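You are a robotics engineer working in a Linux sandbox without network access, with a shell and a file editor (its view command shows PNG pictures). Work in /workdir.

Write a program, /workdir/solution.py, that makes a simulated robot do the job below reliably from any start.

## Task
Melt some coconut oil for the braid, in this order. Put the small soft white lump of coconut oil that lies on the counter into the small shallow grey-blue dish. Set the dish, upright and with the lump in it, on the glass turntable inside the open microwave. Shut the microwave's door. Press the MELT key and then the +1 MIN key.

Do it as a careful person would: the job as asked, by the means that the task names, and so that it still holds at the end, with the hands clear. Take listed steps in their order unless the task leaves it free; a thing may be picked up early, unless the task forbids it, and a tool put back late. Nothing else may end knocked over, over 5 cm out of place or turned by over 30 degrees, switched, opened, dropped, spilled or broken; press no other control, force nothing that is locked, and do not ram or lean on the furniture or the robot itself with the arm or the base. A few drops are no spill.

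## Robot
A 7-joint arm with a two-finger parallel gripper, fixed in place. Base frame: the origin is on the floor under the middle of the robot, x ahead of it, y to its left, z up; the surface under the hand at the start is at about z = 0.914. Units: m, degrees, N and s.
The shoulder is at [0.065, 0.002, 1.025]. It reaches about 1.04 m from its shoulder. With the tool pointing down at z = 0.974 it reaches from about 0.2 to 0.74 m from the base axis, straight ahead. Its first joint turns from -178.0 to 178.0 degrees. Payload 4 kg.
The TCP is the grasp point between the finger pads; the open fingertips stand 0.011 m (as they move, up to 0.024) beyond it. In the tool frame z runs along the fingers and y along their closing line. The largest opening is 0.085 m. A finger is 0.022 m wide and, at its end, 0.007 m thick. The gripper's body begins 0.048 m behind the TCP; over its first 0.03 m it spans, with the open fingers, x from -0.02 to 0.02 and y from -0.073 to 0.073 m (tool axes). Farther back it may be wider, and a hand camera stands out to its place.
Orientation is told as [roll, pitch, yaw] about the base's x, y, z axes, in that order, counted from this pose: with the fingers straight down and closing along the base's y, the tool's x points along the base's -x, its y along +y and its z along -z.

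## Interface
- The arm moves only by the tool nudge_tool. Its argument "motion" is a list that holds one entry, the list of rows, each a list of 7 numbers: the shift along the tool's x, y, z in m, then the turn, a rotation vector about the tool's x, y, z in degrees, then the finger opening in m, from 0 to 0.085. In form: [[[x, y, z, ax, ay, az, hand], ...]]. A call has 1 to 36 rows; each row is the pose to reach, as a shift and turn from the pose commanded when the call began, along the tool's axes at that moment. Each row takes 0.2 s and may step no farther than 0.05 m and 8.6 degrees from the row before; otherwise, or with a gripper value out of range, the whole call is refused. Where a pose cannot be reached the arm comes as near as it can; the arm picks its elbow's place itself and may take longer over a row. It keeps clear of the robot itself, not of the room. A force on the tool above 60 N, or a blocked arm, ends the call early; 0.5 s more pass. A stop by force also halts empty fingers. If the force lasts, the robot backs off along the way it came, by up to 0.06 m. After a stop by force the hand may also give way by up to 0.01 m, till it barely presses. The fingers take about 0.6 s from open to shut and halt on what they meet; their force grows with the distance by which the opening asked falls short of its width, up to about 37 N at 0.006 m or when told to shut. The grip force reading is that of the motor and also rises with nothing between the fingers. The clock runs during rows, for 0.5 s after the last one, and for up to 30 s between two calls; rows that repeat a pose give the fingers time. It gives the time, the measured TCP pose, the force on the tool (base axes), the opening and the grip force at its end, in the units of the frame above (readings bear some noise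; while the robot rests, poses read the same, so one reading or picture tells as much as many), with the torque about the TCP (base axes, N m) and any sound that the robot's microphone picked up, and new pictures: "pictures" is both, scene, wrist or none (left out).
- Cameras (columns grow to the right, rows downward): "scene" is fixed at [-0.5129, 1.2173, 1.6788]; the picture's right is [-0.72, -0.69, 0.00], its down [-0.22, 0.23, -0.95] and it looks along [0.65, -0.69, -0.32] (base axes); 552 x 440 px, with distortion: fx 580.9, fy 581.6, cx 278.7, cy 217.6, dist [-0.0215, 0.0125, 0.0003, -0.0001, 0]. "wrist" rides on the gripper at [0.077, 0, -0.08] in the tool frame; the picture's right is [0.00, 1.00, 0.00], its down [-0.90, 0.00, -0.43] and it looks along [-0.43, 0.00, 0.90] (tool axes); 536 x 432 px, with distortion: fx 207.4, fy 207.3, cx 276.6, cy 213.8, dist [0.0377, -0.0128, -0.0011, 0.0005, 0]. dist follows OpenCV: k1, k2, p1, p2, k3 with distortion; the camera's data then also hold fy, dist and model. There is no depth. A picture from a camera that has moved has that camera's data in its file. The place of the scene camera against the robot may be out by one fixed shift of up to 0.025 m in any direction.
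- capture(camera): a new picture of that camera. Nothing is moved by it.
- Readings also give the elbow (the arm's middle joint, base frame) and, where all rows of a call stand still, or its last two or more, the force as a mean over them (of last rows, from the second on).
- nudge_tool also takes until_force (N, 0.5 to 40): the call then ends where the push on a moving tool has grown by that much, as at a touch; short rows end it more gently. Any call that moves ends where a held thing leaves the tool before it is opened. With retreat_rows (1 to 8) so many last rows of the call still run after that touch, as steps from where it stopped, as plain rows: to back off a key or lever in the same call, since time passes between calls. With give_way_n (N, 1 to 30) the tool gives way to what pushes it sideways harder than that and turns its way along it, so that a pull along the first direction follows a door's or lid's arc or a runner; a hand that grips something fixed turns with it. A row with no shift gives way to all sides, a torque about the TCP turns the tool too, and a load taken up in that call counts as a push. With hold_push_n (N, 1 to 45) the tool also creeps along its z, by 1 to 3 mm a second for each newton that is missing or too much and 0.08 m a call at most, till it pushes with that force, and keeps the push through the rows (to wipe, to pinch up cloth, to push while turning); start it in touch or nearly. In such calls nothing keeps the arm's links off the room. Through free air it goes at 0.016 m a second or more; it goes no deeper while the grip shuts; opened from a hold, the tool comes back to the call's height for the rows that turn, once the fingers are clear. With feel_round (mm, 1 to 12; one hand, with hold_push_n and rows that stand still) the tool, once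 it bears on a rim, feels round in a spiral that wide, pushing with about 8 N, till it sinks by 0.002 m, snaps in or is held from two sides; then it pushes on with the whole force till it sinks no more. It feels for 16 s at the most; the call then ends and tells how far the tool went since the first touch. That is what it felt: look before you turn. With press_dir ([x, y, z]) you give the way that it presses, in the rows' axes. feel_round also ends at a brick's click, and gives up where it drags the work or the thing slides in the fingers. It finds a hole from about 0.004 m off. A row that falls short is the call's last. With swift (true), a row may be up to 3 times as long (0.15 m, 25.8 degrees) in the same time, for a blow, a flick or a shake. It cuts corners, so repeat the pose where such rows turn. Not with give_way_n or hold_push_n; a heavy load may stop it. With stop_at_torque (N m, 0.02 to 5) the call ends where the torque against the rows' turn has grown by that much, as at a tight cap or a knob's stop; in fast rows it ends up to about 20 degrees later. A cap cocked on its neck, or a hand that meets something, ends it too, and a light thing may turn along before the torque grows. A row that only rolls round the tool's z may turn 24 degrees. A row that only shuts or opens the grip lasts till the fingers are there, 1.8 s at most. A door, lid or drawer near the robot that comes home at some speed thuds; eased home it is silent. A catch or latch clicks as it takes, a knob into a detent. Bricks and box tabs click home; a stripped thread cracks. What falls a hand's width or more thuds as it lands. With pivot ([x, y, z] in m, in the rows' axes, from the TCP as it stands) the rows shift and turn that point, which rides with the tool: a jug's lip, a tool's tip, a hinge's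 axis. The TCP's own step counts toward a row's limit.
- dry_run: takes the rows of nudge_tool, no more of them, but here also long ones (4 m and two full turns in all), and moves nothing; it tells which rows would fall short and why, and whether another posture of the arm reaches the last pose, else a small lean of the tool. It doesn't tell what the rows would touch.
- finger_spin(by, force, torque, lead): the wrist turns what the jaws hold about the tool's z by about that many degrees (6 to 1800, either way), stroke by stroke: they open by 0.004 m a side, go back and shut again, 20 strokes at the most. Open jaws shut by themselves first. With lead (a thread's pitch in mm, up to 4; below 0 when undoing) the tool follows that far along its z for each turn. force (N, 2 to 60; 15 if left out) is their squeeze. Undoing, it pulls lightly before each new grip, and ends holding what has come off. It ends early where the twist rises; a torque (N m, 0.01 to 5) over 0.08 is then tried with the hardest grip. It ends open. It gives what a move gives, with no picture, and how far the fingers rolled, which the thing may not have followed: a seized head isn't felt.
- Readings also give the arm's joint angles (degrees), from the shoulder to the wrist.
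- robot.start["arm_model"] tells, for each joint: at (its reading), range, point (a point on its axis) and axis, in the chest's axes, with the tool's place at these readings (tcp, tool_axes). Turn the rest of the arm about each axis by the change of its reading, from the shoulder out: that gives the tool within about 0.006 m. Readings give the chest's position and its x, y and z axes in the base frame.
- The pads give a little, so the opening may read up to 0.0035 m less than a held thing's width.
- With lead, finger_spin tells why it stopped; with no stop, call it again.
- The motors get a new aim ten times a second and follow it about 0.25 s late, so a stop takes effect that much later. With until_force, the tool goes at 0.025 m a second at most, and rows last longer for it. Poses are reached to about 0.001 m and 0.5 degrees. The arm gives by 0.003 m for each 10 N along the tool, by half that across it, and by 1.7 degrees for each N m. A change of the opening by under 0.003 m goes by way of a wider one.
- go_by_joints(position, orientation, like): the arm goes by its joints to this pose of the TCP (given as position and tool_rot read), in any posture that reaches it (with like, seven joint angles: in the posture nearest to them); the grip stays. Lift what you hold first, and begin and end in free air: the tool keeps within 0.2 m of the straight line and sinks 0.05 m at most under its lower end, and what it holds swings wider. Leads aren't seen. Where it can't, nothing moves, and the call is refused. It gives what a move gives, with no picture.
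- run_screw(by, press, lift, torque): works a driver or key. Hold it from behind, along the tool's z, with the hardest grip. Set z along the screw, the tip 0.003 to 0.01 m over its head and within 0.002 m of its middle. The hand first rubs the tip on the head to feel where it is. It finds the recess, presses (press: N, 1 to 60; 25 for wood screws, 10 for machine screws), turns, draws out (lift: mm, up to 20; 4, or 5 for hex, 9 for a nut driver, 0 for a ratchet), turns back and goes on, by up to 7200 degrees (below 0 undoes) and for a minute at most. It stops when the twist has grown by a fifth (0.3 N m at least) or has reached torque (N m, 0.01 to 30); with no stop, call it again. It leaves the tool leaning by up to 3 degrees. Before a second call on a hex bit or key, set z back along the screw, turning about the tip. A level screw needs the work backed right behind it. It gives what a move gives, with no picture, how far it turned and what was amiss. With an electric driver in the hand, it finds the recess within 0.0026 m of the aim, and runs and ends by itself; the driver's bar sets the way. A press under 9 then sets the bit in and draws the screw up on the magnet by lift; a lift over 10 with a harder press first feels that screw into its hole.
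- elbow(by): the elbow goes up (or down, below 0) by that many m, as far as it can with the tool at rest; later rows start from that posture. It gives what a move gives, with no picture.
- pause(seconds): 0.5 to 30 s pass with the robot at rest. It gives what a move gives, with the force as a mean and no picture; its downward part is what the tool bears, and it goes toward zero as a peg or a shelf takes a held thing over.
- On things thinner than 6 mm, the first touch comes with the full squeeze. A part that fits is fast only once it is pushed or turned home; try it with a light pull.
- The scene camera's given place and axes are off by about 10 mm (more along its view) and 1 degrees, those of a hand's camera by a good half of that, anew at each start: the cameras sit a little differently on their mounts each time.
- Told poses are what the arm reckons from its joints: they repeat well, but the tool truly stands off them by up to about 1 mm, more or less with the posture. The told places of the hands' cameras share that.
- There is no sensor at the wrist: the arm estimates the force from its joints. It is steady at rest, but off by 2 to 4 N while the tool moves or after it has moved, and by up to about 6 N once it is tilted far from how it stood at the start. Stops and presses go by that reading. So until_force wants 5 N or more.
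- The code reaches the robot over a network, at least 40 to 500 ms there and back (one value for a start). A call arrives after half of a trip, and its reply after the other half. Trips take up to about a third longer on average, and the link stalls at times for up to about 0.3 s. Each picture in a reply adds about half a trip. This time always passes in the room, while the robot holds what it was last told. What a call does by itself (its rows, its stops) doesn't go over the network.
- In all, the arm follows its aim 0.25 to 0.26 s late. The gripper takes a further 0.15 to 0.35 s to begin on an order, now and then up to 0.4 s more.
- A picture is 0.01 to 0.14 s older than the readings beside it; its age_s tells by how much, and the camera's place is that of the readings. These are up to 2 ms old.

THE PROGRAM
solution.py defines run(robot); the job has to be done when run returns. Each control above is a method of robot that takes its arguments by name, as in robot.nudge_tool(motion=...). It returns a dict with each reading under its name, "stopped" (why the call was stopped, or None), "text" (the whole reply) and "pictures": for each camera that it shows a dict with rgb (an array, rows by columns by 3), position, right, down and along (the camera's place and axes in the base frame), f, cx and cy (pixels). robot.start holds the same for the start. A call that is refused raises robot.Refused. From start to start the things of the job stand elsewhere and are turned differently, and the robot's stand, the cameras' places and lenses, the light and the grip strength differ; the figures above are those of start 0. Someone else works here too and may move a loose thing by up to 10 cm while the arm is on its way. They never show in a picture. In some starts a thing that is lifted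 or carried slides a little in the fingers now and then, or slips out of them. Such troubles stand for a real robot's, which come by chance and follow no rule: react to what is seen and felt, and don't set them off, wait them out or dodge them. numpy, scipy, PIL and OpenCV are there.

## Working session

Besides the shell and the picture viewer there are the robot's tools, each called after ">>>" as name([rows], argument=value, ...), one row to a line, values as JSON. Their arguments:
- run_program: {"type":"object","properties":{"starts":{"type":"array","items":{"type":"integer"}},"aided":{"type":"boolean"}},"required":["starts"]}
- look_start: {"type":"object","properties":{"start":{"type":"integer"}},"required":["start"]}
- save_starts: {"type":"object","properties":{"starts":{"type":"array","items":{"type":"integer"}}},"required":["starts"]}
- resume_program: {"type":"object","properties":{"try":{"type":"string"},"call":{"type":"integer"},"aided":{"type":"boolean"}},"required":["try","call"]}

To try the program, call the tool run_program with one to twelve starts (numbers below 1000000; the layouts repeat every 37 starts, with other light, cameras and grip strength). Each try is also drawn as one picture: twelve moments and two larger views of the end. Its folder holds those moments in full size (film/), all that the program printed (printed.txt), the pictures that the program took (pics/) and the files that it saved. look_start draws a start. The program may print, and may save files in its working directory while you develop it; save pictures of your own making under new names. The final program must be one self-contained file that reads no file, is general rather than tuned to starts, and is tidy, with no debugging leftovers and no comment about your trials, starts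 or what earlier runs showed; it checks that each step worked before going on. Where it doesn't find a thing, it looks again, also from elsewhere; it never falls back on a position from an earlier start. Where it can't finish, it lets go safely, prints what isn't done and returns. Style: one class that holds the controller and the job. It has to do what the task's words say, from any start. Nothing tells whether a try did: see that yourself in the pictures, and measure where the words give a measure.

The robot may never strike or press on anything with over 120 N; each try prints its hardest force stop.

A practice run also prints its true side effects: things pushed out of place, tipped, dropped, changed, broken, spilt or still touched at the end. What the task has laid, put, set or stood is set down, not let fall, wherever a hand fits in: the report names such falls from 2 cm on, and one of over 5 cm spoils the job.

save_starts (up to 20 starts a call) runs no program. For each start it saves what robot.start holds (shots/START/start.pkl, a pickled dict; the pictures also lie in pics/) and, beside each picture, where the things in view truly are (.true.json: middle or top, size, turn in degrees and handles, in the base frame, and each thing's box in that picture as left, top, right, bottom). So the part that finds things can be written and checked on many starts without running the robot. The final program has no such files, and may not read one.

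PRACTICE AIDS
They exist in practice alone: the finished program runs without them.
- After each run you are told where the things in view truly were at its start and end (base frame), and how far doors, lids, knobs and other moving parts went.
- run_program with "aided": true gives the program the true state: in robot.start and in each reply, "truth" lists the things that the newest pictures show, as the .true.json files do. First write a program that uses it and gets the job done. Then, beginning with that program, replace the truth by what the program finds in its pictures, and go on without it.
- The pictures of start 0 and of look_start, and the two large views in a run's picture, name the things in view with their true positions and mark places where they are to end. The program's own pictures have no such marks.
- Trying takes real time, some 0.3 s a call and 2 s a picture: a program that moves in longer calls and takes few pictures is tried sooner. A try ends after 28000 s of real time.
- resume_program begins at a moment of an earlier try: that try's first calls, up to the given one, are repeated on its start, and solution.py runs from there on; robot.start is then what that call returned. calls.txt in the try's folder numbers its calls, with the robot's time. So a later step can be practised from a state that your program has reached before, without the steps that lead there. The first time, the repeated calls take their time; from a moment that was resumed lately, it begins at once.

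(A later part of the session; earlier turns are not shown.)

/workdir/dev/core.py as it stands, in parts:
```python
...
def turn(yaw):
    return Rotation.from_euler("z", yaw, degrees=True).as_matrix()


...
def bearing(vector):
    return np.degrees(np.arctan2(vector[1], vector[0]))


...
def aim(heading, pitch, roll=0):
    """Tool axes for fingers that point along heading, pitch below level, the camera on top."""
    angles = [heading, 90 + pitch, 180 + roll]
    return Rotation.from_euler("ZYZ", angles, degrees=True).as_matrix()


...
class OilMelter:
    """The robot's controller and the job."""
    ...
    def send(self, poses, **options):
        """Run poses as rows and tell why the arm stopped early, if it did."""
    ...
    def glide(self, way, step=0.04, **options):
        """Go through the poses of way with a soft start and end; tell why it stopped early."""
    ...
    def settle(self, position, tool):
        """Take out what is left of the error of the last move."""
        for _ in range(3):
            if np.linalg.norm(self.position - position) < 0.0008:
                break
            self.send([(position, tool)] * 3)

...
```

View /workdir/runs/025_start436/film.png

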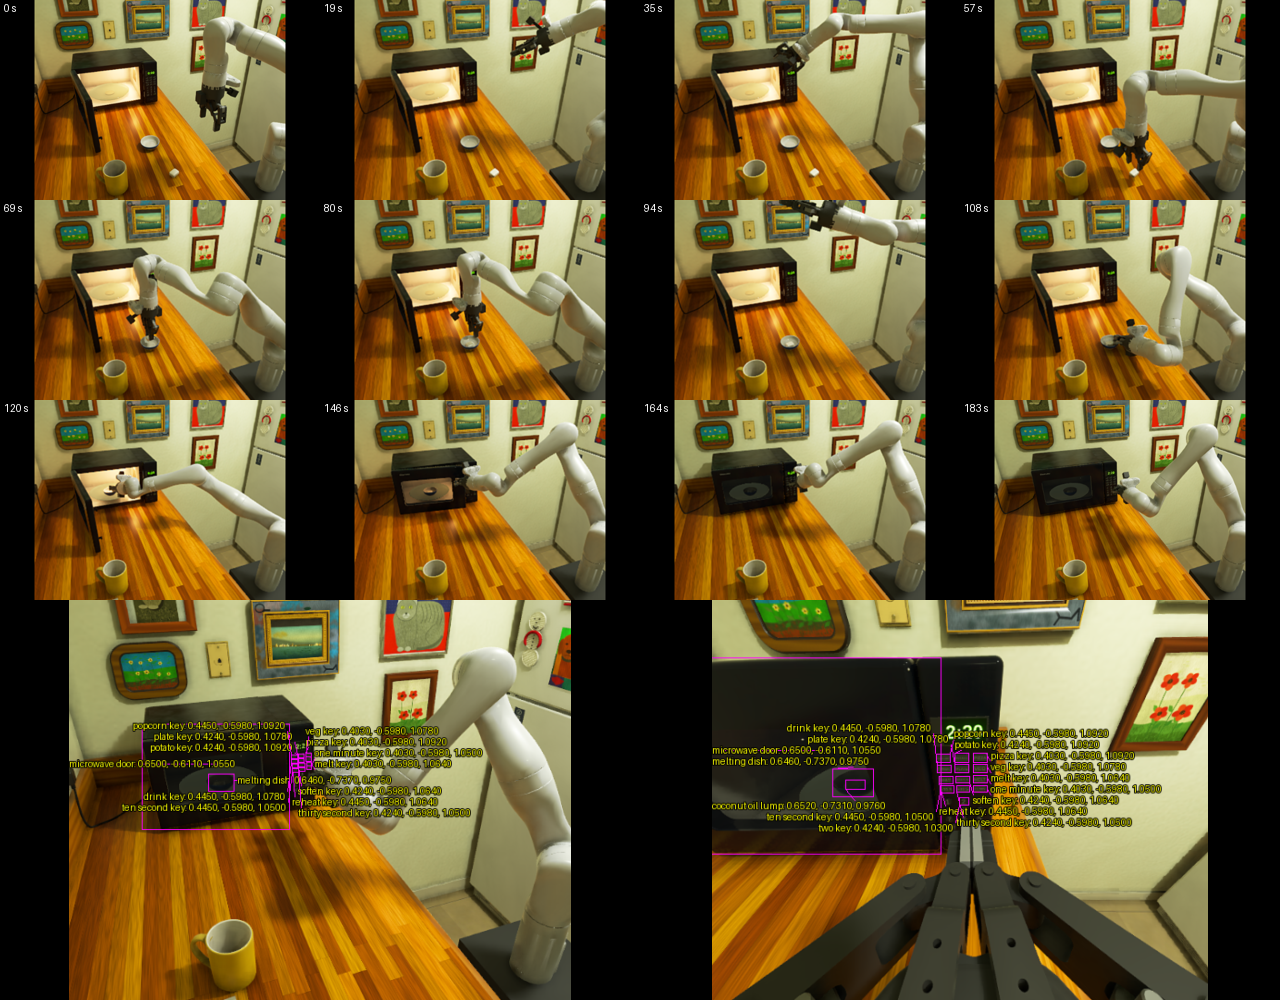

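```bash
cd /workdir && for d in runs/024_*; do echo == $d; grep -E "^\s*[0-9.]+ +press" $d/trace.txt | sed -E 's/J \[[^]]*\] el[0-9.]+//' | cut -c1-220; done
cat > tmp/probe_key.py <<'EOF'

def run(robot):
    c = OilMelter.__new__(OilMelter)
    c.robot, c.reading, c.opening = robot, robot.start, 0.0
    c.origin, c.axes = np.zeros(3), np.eye(3)
    c.axes = turn(bearing(c.tool[:, 2]))
    ready, tool = c.position, c.tool
    print('start', ready, robot.start['wrist_force'])
    st = c.glide([(ready + [0.018, 0, 0], tool)], step=0.002, until_force=7)
    print(c.position - ready, c.reading['text'])
    c.glide([(ready - [0.01, 0, 0], tool)], step=0.015)
    print(c.position - ready, c.reading['text'])
EOF
cat dev/core.py tmp/probe_key.py > solution.py
```

```text
== runs/024_start119
 135.1    press 9 [-0.0503 -0.4249  1.0677] e0.6  F [-0.7, 1.3, -2.2] g 0.0 23.7  
 137.5    press 14 [-0.0407 -0.425   1.0686] e8.7  F [-4.0, -1.2, -1.4] g 0.0 18.5 click stopped in row 9: the force on the tool changed by as much as was aske
 139.3    press 6 [-0.0597 -0.4248  1.0685] e0.5  F [0.4, 0.1, -1.7] g 0.0 23.4  
 145.4    press 9 [-0.0496 -0.4256  1.0541] e0.7  F [-2.6, 0.3, -1.8] g 0.0 23.6  
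 147.9    press 13 [-0.0404 -0.4247  1.0536] e8.4  F [-2.3, 0.4, -1.1] g 0.0 18.5 click stopped in row 10: the force on the tool changed by as much as was ask
 149.7    press 6 [-0.0589 -0.4256  1.055 ] e1.4  F [0.6, -0.9, -2.7] g 0.0 23.7  
== runs/024_start206
 170.1    press 9 [-0.0498 -0.4296  1.0685] e0.2  F [0.5, 2.2, -1.4] g 0.0 30.6  
 172.9    press 13 [-0.0409 -0.4295  1.0685] e8.9  F [1.0, 3.6, -1.2] g 0.0 29.2 click stopped in row 9: the force on the tool changed by as much as was aske
 175.0    press 6 [-0.0588 -0.43    1.0691] e1.3  F [1.3, 0.9, -1.2] g 0.0 30.5  
 183.6    press 9 [-0.0496 -0.4303  1.0551] e0.8  F [0.6, 1.8, 0.3] g 0.0 30.6  
 189.6    press 14 [-0.0406 -0.4292  1.055 ] e8.7  F [0.3, 3.6, -0.9] g 0.0 29.1 click stopped in row 10: the force on the tool changed by as much as was ask
 191.7    press 6 [-0.0601 -0.4305  1.0545] e0.6  F [-0.2, 0.2, -1.2] g 0.0 30.9  
== runs/024_start30
 194.5    press 9 [-0.05   -0.4245  1.0676] e0.4  F [0.2, -0.9, 0.5] g 0.0 30.6  
 197.6    press 13 [-0.038  -0.4241  1.0684] e6.0  F [-0.4, 0.9, 0.6] g 0.0 27.4 click stopped in row 11: the force on the tool changed by as much as was ask
 199.6    press 6 [-0.0585 -0.425   1.0679] e1.6  F [1.0, -0.6, 0.5] g 0.0 30.3  
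 207.5    press 9 [-0.0502 -0.4243  1.0538] e0.2  F [1.7, -1.9, 0.9] g 0.0 30.7  
 210.9    press 14 [-0.0378 -0.4243  1.0541] e5.8  F [-0.7, -0.5, 0.6] g 0.0 28.0 click stopped in row 12: the force on the tool changed by as much as was ask
 213.0    press 6 [-0.0587 -0.4244  1.0534] e1.3  F [0.8, -2.3, 2.3] g 0.0 30.8  
== runs/024_start300
 147.2    press 9 [-0.0497 -0.4258  1.0663] e0.9  F [1.6, 0.2, 4.5] g 0.0 23.4  
 152.6    press 13 [-0.0398 -0.4253  1.0671] e7.8  F [1.3, 0.9, 3.5] g 0.0 19.1 click stopped in row 10: the force on the tool changed by as much as was ask
 154.6    press 6 [-0.0587 -0.4259  1.0672] e1.4  F [1.9, -1.9, 4.0] g 0.0 23.1  
 162.1    press 9 [-0.05   -0.4247  1.0539] e0.9  F [2.6, -0.4, 4.5] g 0.0 23.0  
 167.7    press 14 [-0.04   -0.425   1.0531] e8.0  F [1.6, 0.6, 3.5] g 0.0 19.4 click stopped in row 10: the force on the tool changed by as much as was ask
 169.6    press 6 [-0.0589 -0.4251  1.0525] e1.2  F [1.7, -1.4, 3.3] g 0.0 22.8  
== runs/024_start301
 136.3    press 9 [-0.05  -0.425  1.067] e0.5  F [-0.8, 0.7, -1.7] g 0.0 35.2  
 138.9    press 13 [-0.0389 -0.4253  1.0675] e7.0  F [-1.7, 1.3, -0.9] g 0.0 33.8 click stopped in row 10: the force on the tool changed by as much as was ask
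 140.8    press 6 [-0.0592 -0.4256  1.0671] e0.8  F [0.1, 1.1, -1.2] g 0.0 35.7  
 147.3    press 9 [-0.0494 -0.425   1.0534] e0.8  F [1.3, 2.0, -1.3] g 0.0 34.9  
 151.3    press 14 [-0.0389 -0.425   1.0525] e7.0  F [-0.2, 3.6, -2.5] g 0.0 33.5 click stopped in row 11: the force on the tool changed by as much as was ask
 153.1    press 6 [-0.0597 -0.425   1.0532] e0.5  F [1.1, 1.7, -2.0] g 0.0 34.7  
== runs/024_start302
 172.5    press 9 [-0.0507 -0.4247  1.0669] e0.8  F [-1.6, 0.8, 0.6] g 0.0 30.8  
 175.0    press 14 [-0.0388 -0.4248  1.0678] e6.8  F [-2.3, 2.9, -0.7] g 0.0 29.3 click stopped in row 10: the force on the tool changed by as much as was ask
 176.8    press 6 [-0.0588 -0.4242  1.0669] e1.3  F [-1.2, -1.8, 0.4] g 0.0 30.8  
 182.9    press 9 [-0.0502 -0.4248  1.0528] e0.3  F [-0.4, 0.5, 0.7] g 0.0 32.1  
 185.6    press 14 [-0.0387 -0.4239  1.0531] e6.8  F [-2.8, 0.5, -1.3] g 0.0 29.1 click stopped in row 11: the force on the tool changed by as much as was ask
 187.4    press 6 [-0.0595 -0.4258  1.0534] e1.1  F [1.0, -0.6, 1.5] g 0.0 31.6  
```

>>> resume_program(try="025_start436", call=68)

```text
start 436: the program ran to its end; ended at 177 s after 2 calls; force stops 0; side effects: none; picture: runs/026_start436/film.png
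truly, at the start (base frame, m): coconut oil lump middle [0.5, -0.05, 0.922]; melting dish middle [0.54, -0.236, 0.929], turned 2.0 degrees; plate glass top [0.648, -0.775, 0.96], turned -180.0 degrees; microwave door middle [0.795, -0.436, 1.055], turned to 80.0 degrees (shut 0.0, open 100.0); melt key middle [0.403, -0.598, 1.064], slid to -0.0 (shut 0.0, open 0.002); one minute key middle [0.403, -0.598, 1.05], slid to -0.0 (shut 0.0, open 0.002); mug middle [0.73, -0.073, 0.961], turned -30.0 degrees; oil dish middle [0.73, 0.102, 0.937], turned 180.0 degrees
truly, at the end (base frame, m): melting dish middle [0.646, -0.737, 0.975], turned -10.0 degrees; microwave door middle [0.65, -0.611, 1.055], turned to -0.0 degrees (shut 0.0, open 100.0); melt key middle [0.403, -0.598, 1.064], slid to -0.0 (shut 0.0, open 0.002); one minute key middle [0.403, -0.598, 1.05], slid to -0.0 (shut 0.0, open 0.002); thirty second key middle [0.424, -0.598, 1.05], slid to -0.0 (shut 0.0, open 0.002); three key middle [0.402, -0.598, 1.03], slid to -0.0 (shut 0.0, open 0.002); soften key middle [0.424, -0.598, 1.064], slid to -0.0 (shut 0.0, open 0.002); veg key middle [0.403, -0.598, 1.078], slid to -0.0 (shut 0.0, open 0.002); two key middle [0.424, -0.598, 1.03], slid to -0.0 (shut 0.0, open 0.002); plate key middle [0.424, -0.598, 1.078], slid to -0.0 (shut 0.0, open 0.002); six key middle [0.402, -0.598, 1.016], slid to -0.0 (shut 0.0, open 0.002); pizza key middle [0.403, -0.598, 1.092], slid to -0.0 (shut 0.0, open 0.002); five key middle [0.423, -0.598, 1.016], slid to -0.0 (shut 0.0, open 0.002); ten second key middle [0.445, -0.598, 1.05], slid to -0.0 (shut 0.0, open 0.002); reheat key middle [0.445, -0.598, 1.064], slid to -0.0 (shut 0.0, open 0.002); potato key middle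 [0.424, -0.598, 1.092], slid to -0.0 (shut 0.0, open 0.002)
truly, parts that move: microwave door turns from 0 (shut) to 100 (open) degrees: 80 at the start, -0 to 80 on the way, -0 at the end; melt key slides from 0 (shut) to 2 (open) mm: -0 at the start, -0 to 0.9 on the way, -0 at the end; one minute key slides from 0 (shut) to 2 (open) mm: -0 at the start, -0 to 0.9 on the way, -0 at the end; pizza key slides from 0 (shut) to 2 (open) mm: -0 at the start, -0 to -0 on the way, -0 at the end; potato key slides from 0 (shut) to 2 (open) mm: -0 at the start, -0 to -0 on the way, -0 at the end; veg key slides from 0 (shut) to 2 (open) mm: -0 at the start, -0 to -0 on the way, -0 at the end; popcorn key slides from 0 (shut) to 2 (open) mm: -0 at the start, -0 to -0 on the way, -0 at the end; plate key slides from 0 (shut) to 2 (open) mm: -0 at the start, -0 to -0 on the way, -0 at the end
start [0.56180767 0.39941276 1.0522    ] [-2.4, 2.5, 1.1]
[ 0.01080259  0.00044053 -0.0006    ] clock: 175.1
position: [0.403, -0.5704, 1.0516]
tool_rot: [-0.1, 60.0, 90.2]
wrist_force: [-3.1, 4.6, 0.4]
moment: [-0.43, -0.28, 0.37]
finger_gap: 0.0
grip_force: 22.2
joint angles: [-60.4, 32.1, -28.3, 96.8, -86.5, -53.5, 67.3]
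elbow: [0.1641, -0.1951, 1.3833]
joints allow a turn about the tool's z of: [240.0, -100.0]
chest position: [-0.0001, -0.0, 1.0247]
chest axes: [[1.0, 0.0, 0.0], [0.0, 1.0, -0.0001], [0.0, 0.0001, 1.0]]
heard: click
stopped in row 10: the force on the tool changed by as much as was asked; the commanded pose now lies on the row's line, as far along as the tool got
[-0.00890097 -0.00015099  0.001     ] clock: 177.2
position: [0.4023, -0.5507, 1.0532]
tool_rot: [-0.1, 60.0, 90.2]
wrist_force: [-3.8, 0.3, 0.0]
mean force: [-3.76, 0.28, 0.12]
moment: [-0.29, -0.26, 0.62]
finger_gap: 0.0
grip_force: 25.7
joint angles: [-59.1, 30.5, -28.5, 99.4, -87.0, -54.6, 65.5]
elbow: [0.163, -0.1841, 1.3891]
joints allow a turn about the tool's z of: [240.0, -110.0]
chest position: [-0.0001, -0.0001, 1.0247]
chest axes: [[1.0, 0.0, 0.0], [0.0, 1.0, 0.0], [0.0, 0.0, 1.0]]
```

View /workdir/runs/026_start436/film.png

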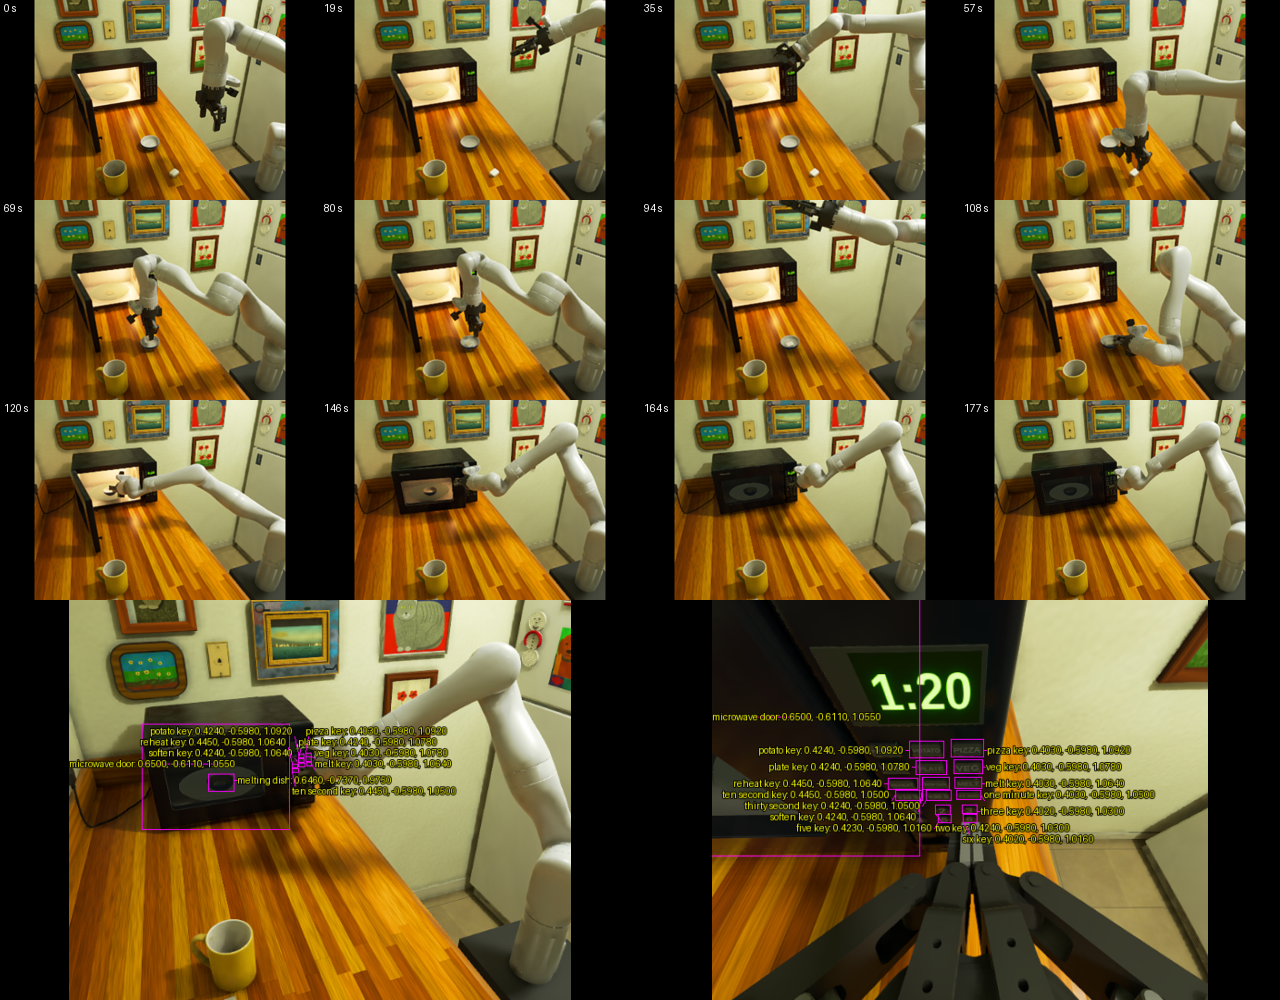

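```bash
cd /workdir && cp dev/core.py solution.py; ls runs/026_start436 runs/026_start436/film; grep -h "heard\|click\|beep" runs/*/trace.txt | grep -o "click[a-z, ]*\|beep[a-z, ]*\|thud[a-z, ]*" | sort | uniq -c | sort -rn | head; grep -rl "retreat_rows" dev tmp runs/*/solution.py | head
```

```text
runs/026_start436:
calls.txt
film
film.png
printed.txt
solution.py

runs/026_start436/film:
00_0s.png
01_19s.png
02_35s.png
03_57s.png
04_69s.png
05_80s.png
06_94s.png
07_108s.png
08_120s.png
09_146s.png
10_164s.png
11_177s.png
    101 click stopped in row 
      6 click, click stopped in row 
      4 click 
```

```bash
cd /workdir && grep -H "click, click" runs/*/trace.txt | sed -E 's/J \[[^]]*\] el[0-9.]+//' | cut -c1-230; echo; grep -H "click *$" runs/*/trace.txt | sed -E 's/J \[[^]]*\] el[0-9.]+//' | cut -c1-230; echo; grep -h "^ *[0-9.]* *press.*stopped" runs/*/trace.txt | wc -l;  grep -H "^ *[0-9.]* *press.*stopped" runs/*/trace.txt | grep -v click | cut -c1-250
```

```text
runs/013_start12/trace.txt: 248.6    press 14 [-0.0378 -0.4242  1.0665] e5.8  F [-1.1, 2.6, 0.3] g 0.0 14.9 click, click stopped in row 11: the force on the tool changed by as much as was ask
runs/013_start13/trace.txt: 183.0    press 13 [-0.039  -0.4248  1.0529] e7.0  F [1.6, 3.1, -2.3] g 0.0 17.1 click, click stopped in row 10: the force on the tool changed by as much as was ask
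runs/013_start27/trace.txt: 178.7    press 14 [-0.0401 -0.424   1.0663] e8.2  F [2.2, 4.9, 1.2] g 0.0 17.2 click, click stopped in row 10: the force on the tool changed by as much as was ask
runs/019_start35/trace.txt: 161.7    press 14 [-0.0406 -0.4241  1.0526] e8.6  F [-1.4, 1.5, 0.7] g 0.0 32.1 click, click stopped in row 10: the force on the tool changed by as much as was ask
runs/019_start4/trace.txt: 153.7    press 13 [-0.0396 -0.4241  1.0664] e7.6  F [-2.2, 2.5, -0.8] g 0.0 20.1 click, click stopped in row 10: the force on the tool changed by as much as was ask
runs/023_start206/trace.txt: 225.6    press 13 [-0.0386 -0.4242  1.0658] e6.6  F [0.3, 3.2, -1.3] g 0.0 28.5 click, click stopped in row 10: the force on the tool changed by as much as was ask

runs/013_start7/trace.txt: 169.6    shut_door 22 [-0.0365 -0.3199  1.115 ] e7.5  F [-3.8, 13.3, -0.9] g 0.0 25.1 click 
runs/019_start30/trace.txt: 138.1    shut_door 23 [-0.0362 -0.3198  1.1164] e9.2  F [-12.9, 4.7, 2.4] g 0.0 30.0 click 
runs/019_start30/trace.txt: 149.4    press 13 [-0.0352 -0.4247  1.067 ] e3.3  F [-5.1, 0.5, 1.0] g 0.0 27.9 click 
runs/019_start30/trace.txt: 163.2    press 14 [-0.0353 -0.4242  1.0525] e3.3  F [-3.1, 2.1, 1.8] g 0.0 28.0 click 

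72
```

```bash
cd /workdir && cat tmp/ends.py; cat > tmp/lastpics.py <<'EOF'
import sys,glob,cv2,numpy as np
rows=[]
for d in sys.argv[1:]:
    fs=sorted(glob.glob(f'runs/{d}/pics/*_wrist.png'))[-4:]
    ims=[cv2.resize(cv2.imread(f)[20:200,170:390],(220,180)) for f in fs]
    r=np.hstack(ims); cv2.putText(r,d,(2,172),0,0.5,(255,255,0),1); rows.append(r)
cv2.imwrite('tmp/a.png',np.vstack(rows))
EOF
python3 tmp/lastpics.py 013_start12 013_start13 013_start27 019_start35 019_start4 023_start206
```

```text
# for each try: cavity crop and the four display crops
import sys,glob,os,json
from off import *
rows=[]
for d in sorted(glob.glob(f'runs/{sys.argv[1]}*'),key=lambda s:int(s.split('start')[1])):
    fs=sorted(glob.glob(d+'/pics/*_wrist.png'))
    ims=[cv2.imread(f) for f in fs[-7:]]
    cav=max(ims[:-4],key=lambda im:im[60:220,180:380].mean())
    tile=np.zeros((250,330,3),np.uint8)
    tile[:190]=cv2.resize(cav[150:245,195:360],(330,190),interpolation=cv2.INTER_CUBIC)
    for i,im in enumerate(ims[-4:]): tile[190:,82*i:82*i+82]=cv2.resize(im[40:150,200:350],(82,60),interpolation=cv2.INTER_AREA)
    cv2.putText(tile,d.split('start')[1],(3,18),0,.6,(255,0,0),2); rows.append(tile)
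sheet(rows,4,'tmp/b.png')
```

View /workdir/tmp/a.png

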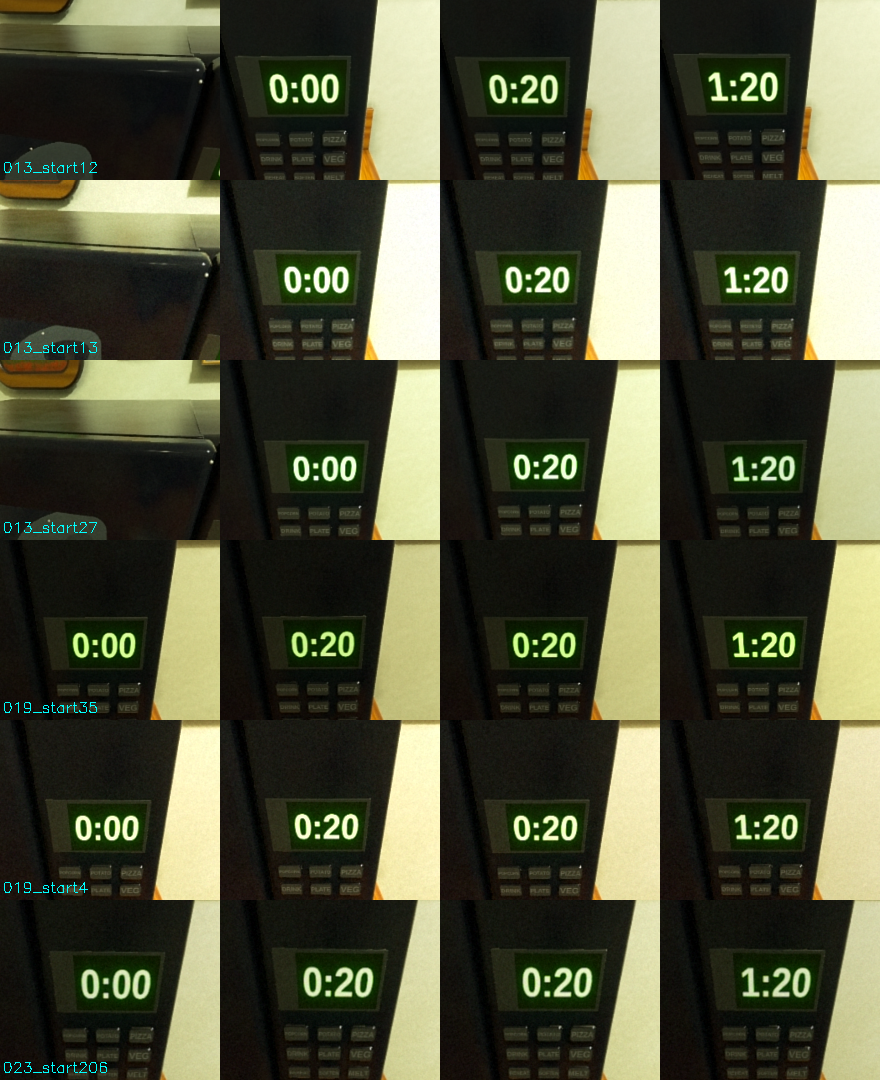

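```bash
cd /workdir && cat > tmp/probe_key.py <<'EOF'

def run(robot):
    import time
    c = OilMelter.__new__(OilMelter)
    c.robot, c.reading, c.opening = robot, robot.start, 0.0
    c.origin, c.axes = np.zeros(3), np.eye(3)
    c.axes = turn(bearing(c.tool[:, 2]))
    ready0, tool = c.position, aim(0, 30)
    rng = np.random.default_rng(1)
    X = np.array([1.0, 0, 0])
    shots = []
    for name, step, force, retreat in STYLES:
        out = []
        for n in range(N):
            ready = ready0 + rng.uniform(-1, 1, 3) * [0.002, 0.0015, 0.001]
            c.glide([(ready, tool)], step=0.02)
            c.settle(ready, tool)
            if not retreat:
                st = c.glide([(ready + 0.018 * X, tool)], step=step, until_force=force)
                h = str(c.reading.get('heard')).count('click'); d = (c.position - ready0)[0]
                c.glide([(ready - 0.01 * X, tool)], step=0.015)
                h2 = str(c.reading.get('heard')).count('click')
                out.append(f"{h}+{h2}" + ('' if st else '!'))
            else:
                depth = list(np.arange(step, 0.0201, step))
                depth += [depth[-1] - r for r in retreat]
                st = c.send([(ready + d * X, tool) for d in depth], until_force=force, retreat_rows=len(retreat))
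                h = str(c.reading.get('heard')).count('click')
                out.append(f"{h}" + ('' if st else '!'))
                if n == 0: print(c.position - ready0, c.reading['text'][-260:])
        c.glide([(ready0 - 0.015 * X, tool)], step=0.02)
        shots.append(robot.capture(camera='wrist')['pictures']['wrist']['rgb'][40:180, 170:390])
        print(name, ' '.join(out))
    cv2.imwrite('keys.png', np.hstack(shots)[..., ::-1])
EOF
(cat dev/core.py; echo 'N=20; STYLES=[("A",0.002,7,None),("B",0.002,7,(0.008,0.016,0.02)),("C",0.004,7,(0.008,0.016,0.02)),("D",0.003,10,(0.008,0.016,0.02))]'; cat tmp/probe_key.py) > solution.py
```

```text
(no output)
```

>>> resume_program(try="025_start436", call=68)

```text
start 436: the program crashed; ended at 417 s after 105 calls; force stops 1, the hardest at 66 N; side effects: mw add30 was pressed out of turn; picture: runs/027_start436/film.png
truly, at the start (base frame, m): coconut oil lump middle [0.5, -0.05, 0.922]; melting dish middle [0.54, -0.236, 0.929], turned 2.0 degrees; plate glass top [0.648, -0.775, 0.96], turned -180.0 degrees; microwave door middle [0.795, -0.436, 1.055], turned to 80.0 degrees (shut 0.0, open 100.0); melt key middle [0.403, -0.598, 1.064], slid to -0.0 (shut 0.0, open 0.002); one minute key middle [0.403, -0.598, 1.05], slid to -0.0 (shut 0.0, open 0.002); mug middle [0.73, -0.073, 0.961], turned -30.0 degrees; oil dish middle [0.73, 0.102, 0.937], turned 180.0 degrees
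truly, at the end (base frame, m): melting dish middle [0.646, -0.737, 0.975], turned -10.0 degrees; microwave door middle [0.65, -0.611, 1.055], turned to -0.0 degrees (shut 0.0, open 100.0); melt key middle [0.403, -0.598, 1.064], slid to -0.0 (shut 0.0, open 0.002); one minute key middle [0.403, -0.598, 1.05], slid to -0.0 (shut 0.0, open 0.002); thirty second key middle [0.424, -0.598, 1.05], slid to -0.0 (shut 0.0, open 0.002); three key middle [0.402, -0.598, 1.03], slid to -0.0 (shut 0.0, open 0.002); soften key middle [0.424, -0.598, 1.064], slid to -0.0 (shut 0.0, open 0.002); veg key middle [0.403, -0.598, 1.078], slid to -0.0 (shut 0.0, open 0.002); two key middle [0.424, -0.598, 1.03], slid to -0.0 (shut 0.0, open 0.002); plate key middle [0.424, -0.598, 1.078], slid to -0.0 (shut 0.0, open 0.002); six key middle [0.402, -0.598, 1.016], slid to -0.0 (shut 0.0, open 0.002); pizza key middle [0.403, -0.598, 1.092], slid to -0.0 (shut 0.0, open 0.002); ten second key middle [0.445, -0.598, 1.05], slid to -0.0 (shut 0.0, open 0.002); five key middle [0.423, -0.598, 1.016], slid to -0.0 (shut 0.0, open 0.002); reheat key middle [0.445, -0.598, 1.064], slid to -0.0 (shut 0.0, open 0.002); potato key middle [0.424, -0.598, 1.092], slid to -0.0 (shut 0.0, open 0.002)
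truly, parts that move: microwave door turns from 0 (shut) to 100 (open) degrees: 80 at the start, -0 to 80 on the way, -0 at the end; melt key slides from 0 (shut) to 2 (open) mm: -0 at the start, -0 to -0 on the way, -0 at the end; one minute key slides from 0 (shut) to 2 (open) mm: -0 at the start, -0 to 1 on the way, -0 at the end; three key slides from 0 (shut) to 2 (open) mm: -0 at the start, -0 to -0 on the way, -0 at the end; thirty second key slides from 0 (shut) to 2 (open) mm: -0 at the start, -0 to 1.5 on the way, -0 at the end; soften key slides from 0 (shut) to 2 (open) mm: -0 at the start, -0 to -0 on the way, -0 at the end; veg key slides from 0 (shut) to 2 (open) mm: -0 at the start, -0 to -0 on the way, -0 at the end; two key slides from 0 (shut) to 2 (open) mm: -0 at the start, -0 to -0 on the way, -0 at the end
A 1+0 1+0 1+0 1+0 1+0 1+0 1+0 2+0 1+0 1+0 1+0 1+0 1+0 1+0 1+0 1+0 1+0 1+0 1+0 1+0
[-0.00850978 -0.00175317  0.0006    ] 8, 65.5]
elbow: [0.1831, -0.1551, 1.396]
joints allow a turn about the tool's z of: [240.0, -110.0]
a touch in row 9; it went on from row 11
chest position: [-0.0001, -0.0001, 1.0247]
chest axes: [[1.0, 0.0, 0.0], [0.0, 1.0, 0.0], [0.0, 0.0, 1.0]]
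heard: click
Traceback (most recent call last):
  File "solution.py", line 1054, in run
    c.glide([(ready, tool)], step=0.02)
    ~~~~~~~^^^^^^^^^^^^^^^^^^^^^^^^^^^^
  File "solution.py", line 188, in glide
    return self.send(poses + [way[-1]] * 2, **options)
           ~~~~~~~~~^^^^^^^^^^^^^^^^^^^^^^^^^^^^^^^^^^
  File "solution.py", line 164, in send
    self.reading = self.robot.nudge_tool(
                   ~~~~~~~~~~~~~~~~~~~~~^
Refused: row 2 steps farther than a row can; nothing moved
```

```bash
cd /workdir && cp dev/core.py solution.py; tail -42 runs/027_start436/calls.txt | tr '\n' ';'; echo; cat runs/027_start436/printed.txt | head -20; ls runs/027_start436 runs/027_start436/pics runs/027_start436/film
```

```text
131 315.6 s nudge_tool;132 318.4 s nudge_tool;133 320.5 s nudge_tool;134 322.5 s nudge_tool;135 322.9 s capture;136 325.0 s nudge_tool;137 328.9 s nudge_tool;138 330.9 s nudge_tool;139 334.5 s nudge_tool;140 336.4 s nudge_tool;141 340.3 s nudge_tool;142 342.2 s nudge_tool;143 345.8 s nudge_tool;144 347.7 s nudge_tool;145 349.2 s nudge_tool;146 352.9 s nudge_tool;147 354.8 s nudge_tool;148 358.6 s nudge_tool;149 360.6 s nudge_tool;150 362.1 s nudge_tool;151 363.6 s nudge_tool;152 367.1 s nudge_tool;153 368.9 s nudge_tool;154 370.4 s nudge_tool;155 372.0 s nudge_tool;156 375.8 s nudge_tool;157 377.8 s nudge_tool;158 381.3 s nudge_tool;159 383.2 s nudge_tool;160 387.1 s nudge_tool;161 389.0 s nudge_tool;162 392.7 s nudge_tool;163 394.7 s nudge_tool;164 396.2 s nudge_tool;165 400.1 s nudge_tool;166 402.1 s nudge_tool;167 405.9 s nudge_tool;168 407.9 s nudge_tool;169 409.4 s nudge_tool;170 411.0 s nudge_tool;171 412.5 s nudge_tool;172 415.9 s nudge_tool;
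A 1+0 1+0 1+0 1+0 1+0 1+0 1+0 2+0 1+0 1+0 1+0 1+0 1+0 1+0 1+0 1+0 1+0 1+0 1+0 1+0
[-0.00850978 -0.00175317  0.0006    ] 8, 65.5]
elbow: [0.1831, -0.1551, 1.396]
joints allow a turn about the tool's z of: [240.0, -110.0]
a touch in row 9; it went on from row 11
chest position: [-0.0001, -0.0001, 1.0247]
chest axes: [[1.0, 0.0, 0.0], [0.0, 1.0, 0.0], [0.0, 0.0, 1.0]]
heard: click
Traceback (most recent call last):
  File "solution.py", line 1054, in run
    c.glide([(ready, tool)], step=0.02)
    ~~~~~~~^^^^^^^^^^^^^^^^^^^^^^^^^^^^
  File "solution.py", line 188, in glide
    return self.send(poses + [way[-1]] * 2, **options)
           ~~~~~~~~~^^^^^^^^^^^^^^^^^^^^^^^^^^^^^^^^^^
  File "solution.py", line 164, in send
runs/027_start436:
calls.txt
film
film.png
pics
printed.txt
solution.py

runs/027_start436/film:
00_169s.png
01_189s.png
02_201s.png
03_226s.png
04_239s.png
05_266s.png
06_280s.png
07_314s.png
08_331s.png
09_369s.png
10_389s.png
11_417s.png

runs/027_start436/pics:
170_wrist.json
170_wrist.png
```

View /workdir/runs/027_start436/film.png

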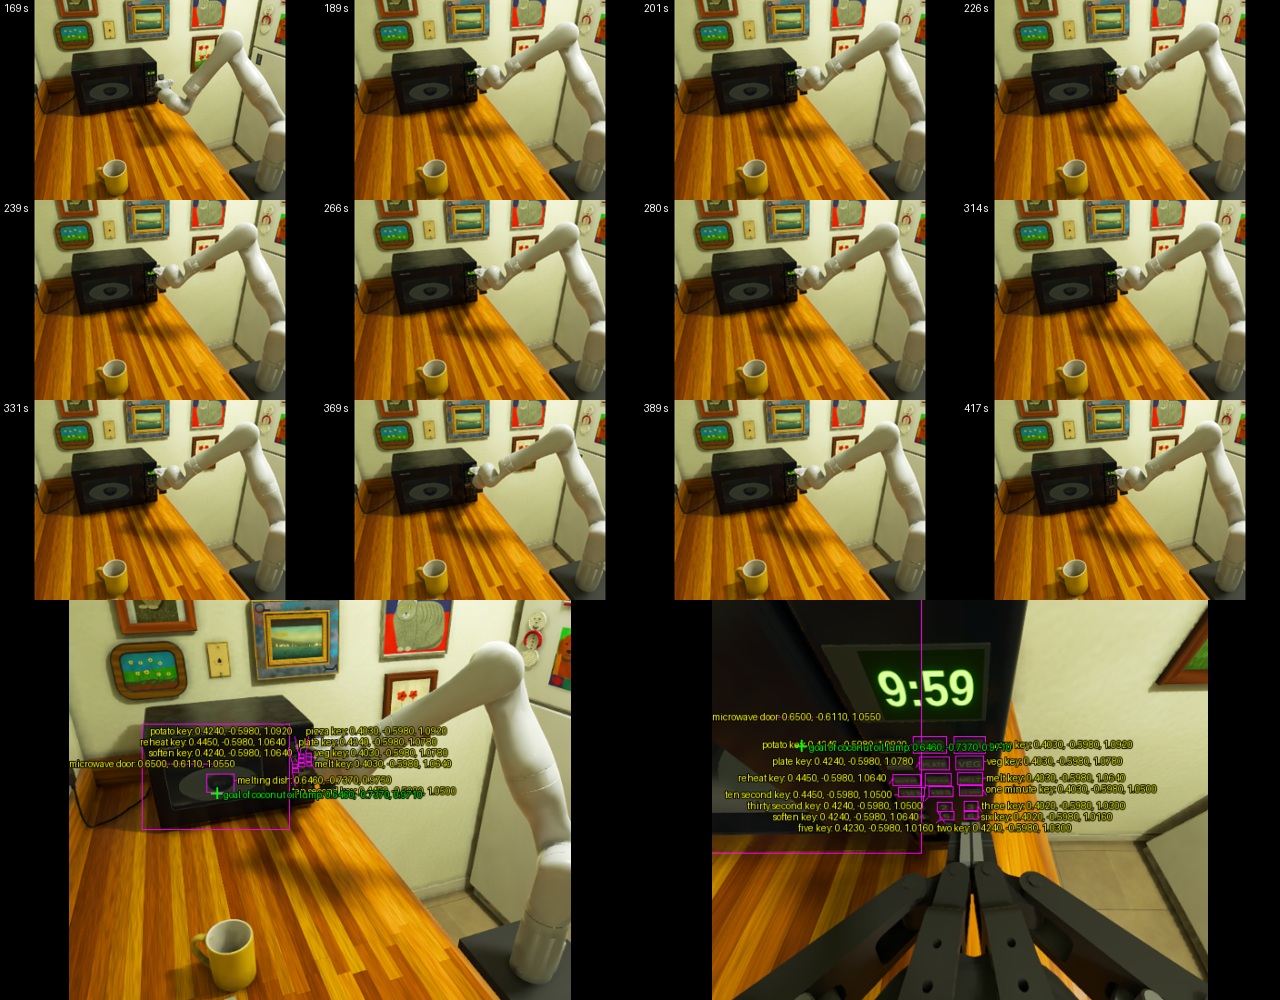

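```bash
cd /workdir && cat > solution.py <<'EOF'
def run(robot):
    print({k: v for k, v in robot.start.items() if k not in ('pictures', 'arm_model', 'truth')})
EOF
```

```text
(no output)
```

>>> resume_program(try="027_start436", call=172)

```text
start 436: the program ran to its end; ended at 416 s after 0 calls; force stops 1, the hardest at 66 N; side effects: mw add30 was pressed out of turn; picture: runs/028_start436/film.png
truly, at the start (base frame, m): coconut oil lump middle [0.5, -0.05, 0.922]; melting dish middle [0.54, -0.236, 0.929], turned 2.0 degrees; plate glass top [0.648, -0.775, 0.96], turned -180.0 degrees; microwave door middle [0.795, -0.436, 1.055], turned to 80.0 degrees (shut 0.0, open 100.0); melt key middle [0.403, -0.598, 1.064], slid to -0.0 (shut 0.0, open 0.002); one minute key middle [0.403, -0.598, 1.05], slid to -0.0 (shut 0.0, open 0.002); mug middle [0.73, -0.073, 0.961], turned -30.0 degrees; oil dish middle [0.73, 0.102, 0.937], turned 180.0 degrees
truly, at the end (base frame, m): melting dish middle [0.646, -0.737, 0.975], turned -10.0 degrees; microwave door middle [0.65, -0.611, 1.055], turned to -0.0 degrees (shut 0.0, open 100.0); melt key middle [0.403, -0.598, 1.064], slid to -0.0 (shut 0.0, open 0.002); one minute key middle [0.403, -0.598, 1.05], slid to -0.0 (shut 0.0, open 0.002); thirty second key middle [0.424, -0.598, 1.05], slid to -0.0 (shut 0.0, open 0.002); three key middle [0.402, -0.598, 1.03], slid to -0.0 (shut 0.0, open 0.002); soften key middle [0.424, -0.598, 1.064], slid to -0.0 (shut 0.0, open 0.002); veg key middle [0.403, -0.598, 1.078], slid to -0.0 (shut 0.0, open 0.002); two key middle [0.424, -0.598, 1.03], slid to -0.0 (shut 0.0, open 0.002); plate key middle [0.424, -0.598, 1.078],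 slid to -0.0 (shut 0.0, open 0.002); six key middle [0.402, -0.598, 1.016], slid to -0.0 (shut 0.0, open 0.002); pizza key middle [0.403, -0.598, 1.092], slid to -0.0 (shut 0.0, open 0.002); ten second key middle [0.445, -0.598, 1.05], slid to -0.0 (shut 0.0, open 0.002); five key middle [0.423, -0.598, 1.016], slid to -0.0 (shut 0.0, open 0.002); reheat key middle [0.445, -0.598, 1.064], slid to -0.0 (shut 0.0, open 0.002); potato key middle [0.424, -0.598, 1.092], slid to -0.0 (shut 0.0, open 0.002)
truly, parts that move: microwave door turns from 0 (shut) to 100 (open) degrees: 80 at the start, -0 to 80 on the way, -0 at the end; melt key slides from 0 (shut) to 2 (open) mm: -0 at the start, -0 to -0 on the way, -0 at the end; one minute key slides from 0 (shut) to 2 (open) mm: -0 at the start, -0 to 1 on the way, -0 at the end; three key slides from 0 (shut) to 2 (open) mm: -0 at the start, -0 to -0 on the way, -0 at the end; thirty second key slides from 0 (shut) to 2 (open) mm: -0 at the start, -0 to 1.5 on the way, -0 at the end; soften key slides from 0 (shut) to 2 (open) mm: -0 at the start, -0 to -0 on the way, -0 at the end; veg key slides from 0 (shut) to 2 (open) mm: -0 at the start, -0 to -0 on the way, -0 at the end; two key slides from 0 (shut) to 2 (open) mm: -0 at the start, -0 to -0 on the way, -0 at the end
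{'stopped': None, 'text': "clock: 415.9\nposition: [0.4033, -0.5466, 1.054]\ntool_rot: [-0.2, 60.6, 90.4]\nwrist_force: [-3.4, 1.2, 0.0]\nmoment: [-0.31, -0.41, 0.55]\nfinger_gap: 0.0\ngrip_force: 26.0\njoint angles: [-43.7, 27.3, -6.4, 100.8, -91.9, -44.8, 64.1]\nelbow: [0.1949, -0.1371, 1.399]\njoints allow a turn about the tool's z of: [0.0, 0.0]\na touch in row 7; it went on from row 11\nchest position: [-0.0001, -0.0001, 1.0247]\nchest axes: [[1.0, 0.0, 0.0], [0.0, 1.0, 0.0], [0.0, 0.0, 1.0]]\nheard: click\nstops so far: 1, the hardest at 66 N", 'clock': 415.9, 'position': [0.4033, -0.5466, 1.054], 'tool_rot': [-0.2, 60.6, 90.4], 'wrist_force': [-3.4, 1.2, 0.0], 'moment': [-0.31, -0.41, 0.55], 'finger_gap': 0.0, 'grip_force': 26.0, 'joint angles': [-43.7, 27.3, -6.4, 100.8, -91.9, -44.8, 64.1], 'elbow': [0.1949, -0.1371, 1.399], "joints allow a turn about the tool's z of": [0.0, 0.0], 'a touch in row 7; it went on from row 11': '', 'chest position': [-0.0001, -0.0001, 1.0247], 'chest axes': [[1.0, 0.0, 0.0], [0.0, 1.0, 0.0], [0.0, 0.0, 1.0]], 'heard': 'click', 'stops so far': '1, the hardest at 66 N'}
```

>>> resume_program(try="027_start436", call=171)

```text
start 436: the program ran to its end; ended at 413 s after 0 calls; force stops 1, the hardest at 66 N; side effects: mw add30 was pressed out of turn; picture: runs/029_start436/film.png
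truly, at the start (base frame, m): coconut oil lump middle [0.5, -0.05, 0.922]; melting dish middle [0.54, -0.236, 0.929], turned 2.0 degrees; plate glass top [0.648, -0.775, 0.96], turned -180.0 degrees; microwave door middle [0.795, -0.436, 1.055], turned to 80.0 degrees (shut 0.0, open 100.0); melt key middle [0.403, -0.598, 1.064], slid to -0.0 (shut 0.0, open 0.002); one minute key middle [0.403, -0.598, 1.05], slid to -0.0 (shut 0.0, open 0.002); mug middle [0.73, -0.073, 0.961], turned -30.0 degrees; oil dish middle [0.73, 0.102, 0.937], turned 180.0 degrees
truly, at the end (base frame, m): melting dish middle [0.646, -0.737, 0.975], turned -10.0 degrees; microwave door middle [0.65, -0.611, 1.055], turned to -0.0 degrees (shut 0.0, open 100.0); melt key middle [0.403, -0.598, 1.064], slid to -0.0 (shut 0.0, open 0.002); one minute key middle [0.403, -0.598, 1.05], slid to -0.0 (shut 0.0, open 0.002); three key middle [0.402, -0.598, 1.03], slid to -0.0 (shut 0.0, open 0.002); thirty second key middle [0.424, -0.598, 1.05], slid to -0.0 (shut 0.0, open 0.002); soften key middle [0.424, -0.598, 1.064], slid to -0.0 (shut 0.0, open 0.002); veg key middle [0.403, -0.598, 1.078], slid to -0.0 (shut 0.0, open 0.002); two key middle [0.424, -0.598, 1.03], slid to -0.0 (shut 0.0, open 0.002); plate key middle [0.424, -0.598, 1.078], slid to -0.0 (shut 0.0, open 0.002); pizza key middle [0.403, -0.598, 1.092], slid to -0.0 (shut 0.0, open 0.002); five key middle [0.423, -0.598, 1.016], slid to -0.0 (shut 0.0, open 0.002); ten second key middle [0.445, -0.598, 1.05], slid to -0.0 (shut 0.0, open 0.002); reheat key middle [0.445, -0.598, 1.064], slid to -0.0 (shut 0.0, open 0.002); potato key middle [0.424, -0.598, 1.092], slid to -0.0 (shut 0.0, open 0.002); one key middle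 [0.445, -0.598, 1.03], slid to -0.0 (shut 0.0, open 0.002)
truly, parts that move: microwave door turns from 0 (shut) to 100 (open) degrees: 80 at the start, -0 to 80 on the way, -0 at the end; melt key slides from 0 (shut) to 2 (open) mm: -0 at the start, -0 to -0 on the way, -0 at the end; one minute key slides from 0 (shut) to 2 (open) mm: -0 at the start, -0 to 1 on the way, -0 at the end; three key slides from 0 (shut) to 2 (open) mm: -0 at the start, -0 to -0 on the way, -0 at the end; thirty second key slides from 0 (shut) to 2 (open) mm: -0 at the start, -0 to 1.5 on the way, -0 at the end; soften key slides from 0 (shut) to 2 (open) mm: -0 at the start, -0 to -0 on the way, -0 at the end; veg key slides from 0 (shut) to 2 (open) mm: -0 at the start, -0 to -0 on the way, -0 at the end; two key slides from 0 (shut) to 2 (open) mm: -0 at the start, -0 to -0 on the way, -0 at the end
{'stopped': None, 'text': "clock: 412.5\nposition: [0.4025, -0.561, 1.0523]\ntool_rot: [0.5, 59.8, 90.5]\nwrist_force: [-2.8, 1.2, 2.2]\nmean force: [-2.93, 1.3, 2.2]\nmoment: [0.05, -0.14, 0.35]\nfinger_gap: 0.0\ngrip_force: 25.7\njoint angles: [-45.3, 28.6, -6.8, 98.3, -93.7, -44.3, 67.2]\nelbow: [0.197, -0.146, 1.3952]\njoints allow a turn about the tool's z of: [190.0, -70.0]\nchest position: [-0.0001, -0.0001, 1.0247]\nchest axes: [[1.0, 0.0, 0.0], [0.0, 1.0, 0.0], [0.0, 0.0, 1.0]]\nstops so far: 1, the hardest at 66 N", 'clock': 412.5, 'position': [0.4025, -0.561, 1.0523], 'tool_rot': [0.5, 59.8, 90.5], 'wrist_force': [-2.8, 1.2, 2.2], 'mean force': [-2.93, 1.3, 2.2], 'moment': [0.05, -0.14, 0.35], 'finger_gap': 0.0, 'grip_force': 25.7, 'joint angles': [-45.3, 28.6, -6.8, 98.3, -93.7, -44.3, 67.2], 'elbow': [0.197, -0.146, 1.3952], "joints allow a turn about the tool's z of": [190.0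, -70.0], 'chest position': [-0.0001, -0.0001, 1.0247], 'chest axes': [[1.0, 0.0, 0.0], [0.0, 1.0, 0.0], [0.0, 0.0, 1.0]], 'stops so far': '1, the hardest at 66 N'}
```

```bash
cd /workdir && cat > tmp/probe_log.py <<'EOF'

_send = OilMelter.send
LINES = []
def send(s, poses, **o):
    a = s.position
    st = _send(s, poses, **o); r = s.reading
    LINES.append(f"{r['clock']} n{len(poses)} {o} goal {np.round(poses[-1][0],4)} got {np.round(s.position,4)} rot {r['tool_rot']} J {r['joint angles']} F {r['wrist_force']} {r.get('heard','')} {r.get('stops so far','')} {[k for k in r if k.startswith('a touch')]} {r.get('joints allow a turn about the tool' + chr(39) + 's z of')} {(st or '')[:60]}")
    open('calls.log', 'w').write('\n'.join(LINES))
    return st
OilMelter.send = send
EOF
(cat dev/core.py; echo 'N=20; STYLES=[("A",0.002,7,None),("B",0.002,7,(0.008,0.016,0.02))]'; cat tmp/probe_log.py tmp/probe_key.py) > solution.py
```

```text
(no output)
```

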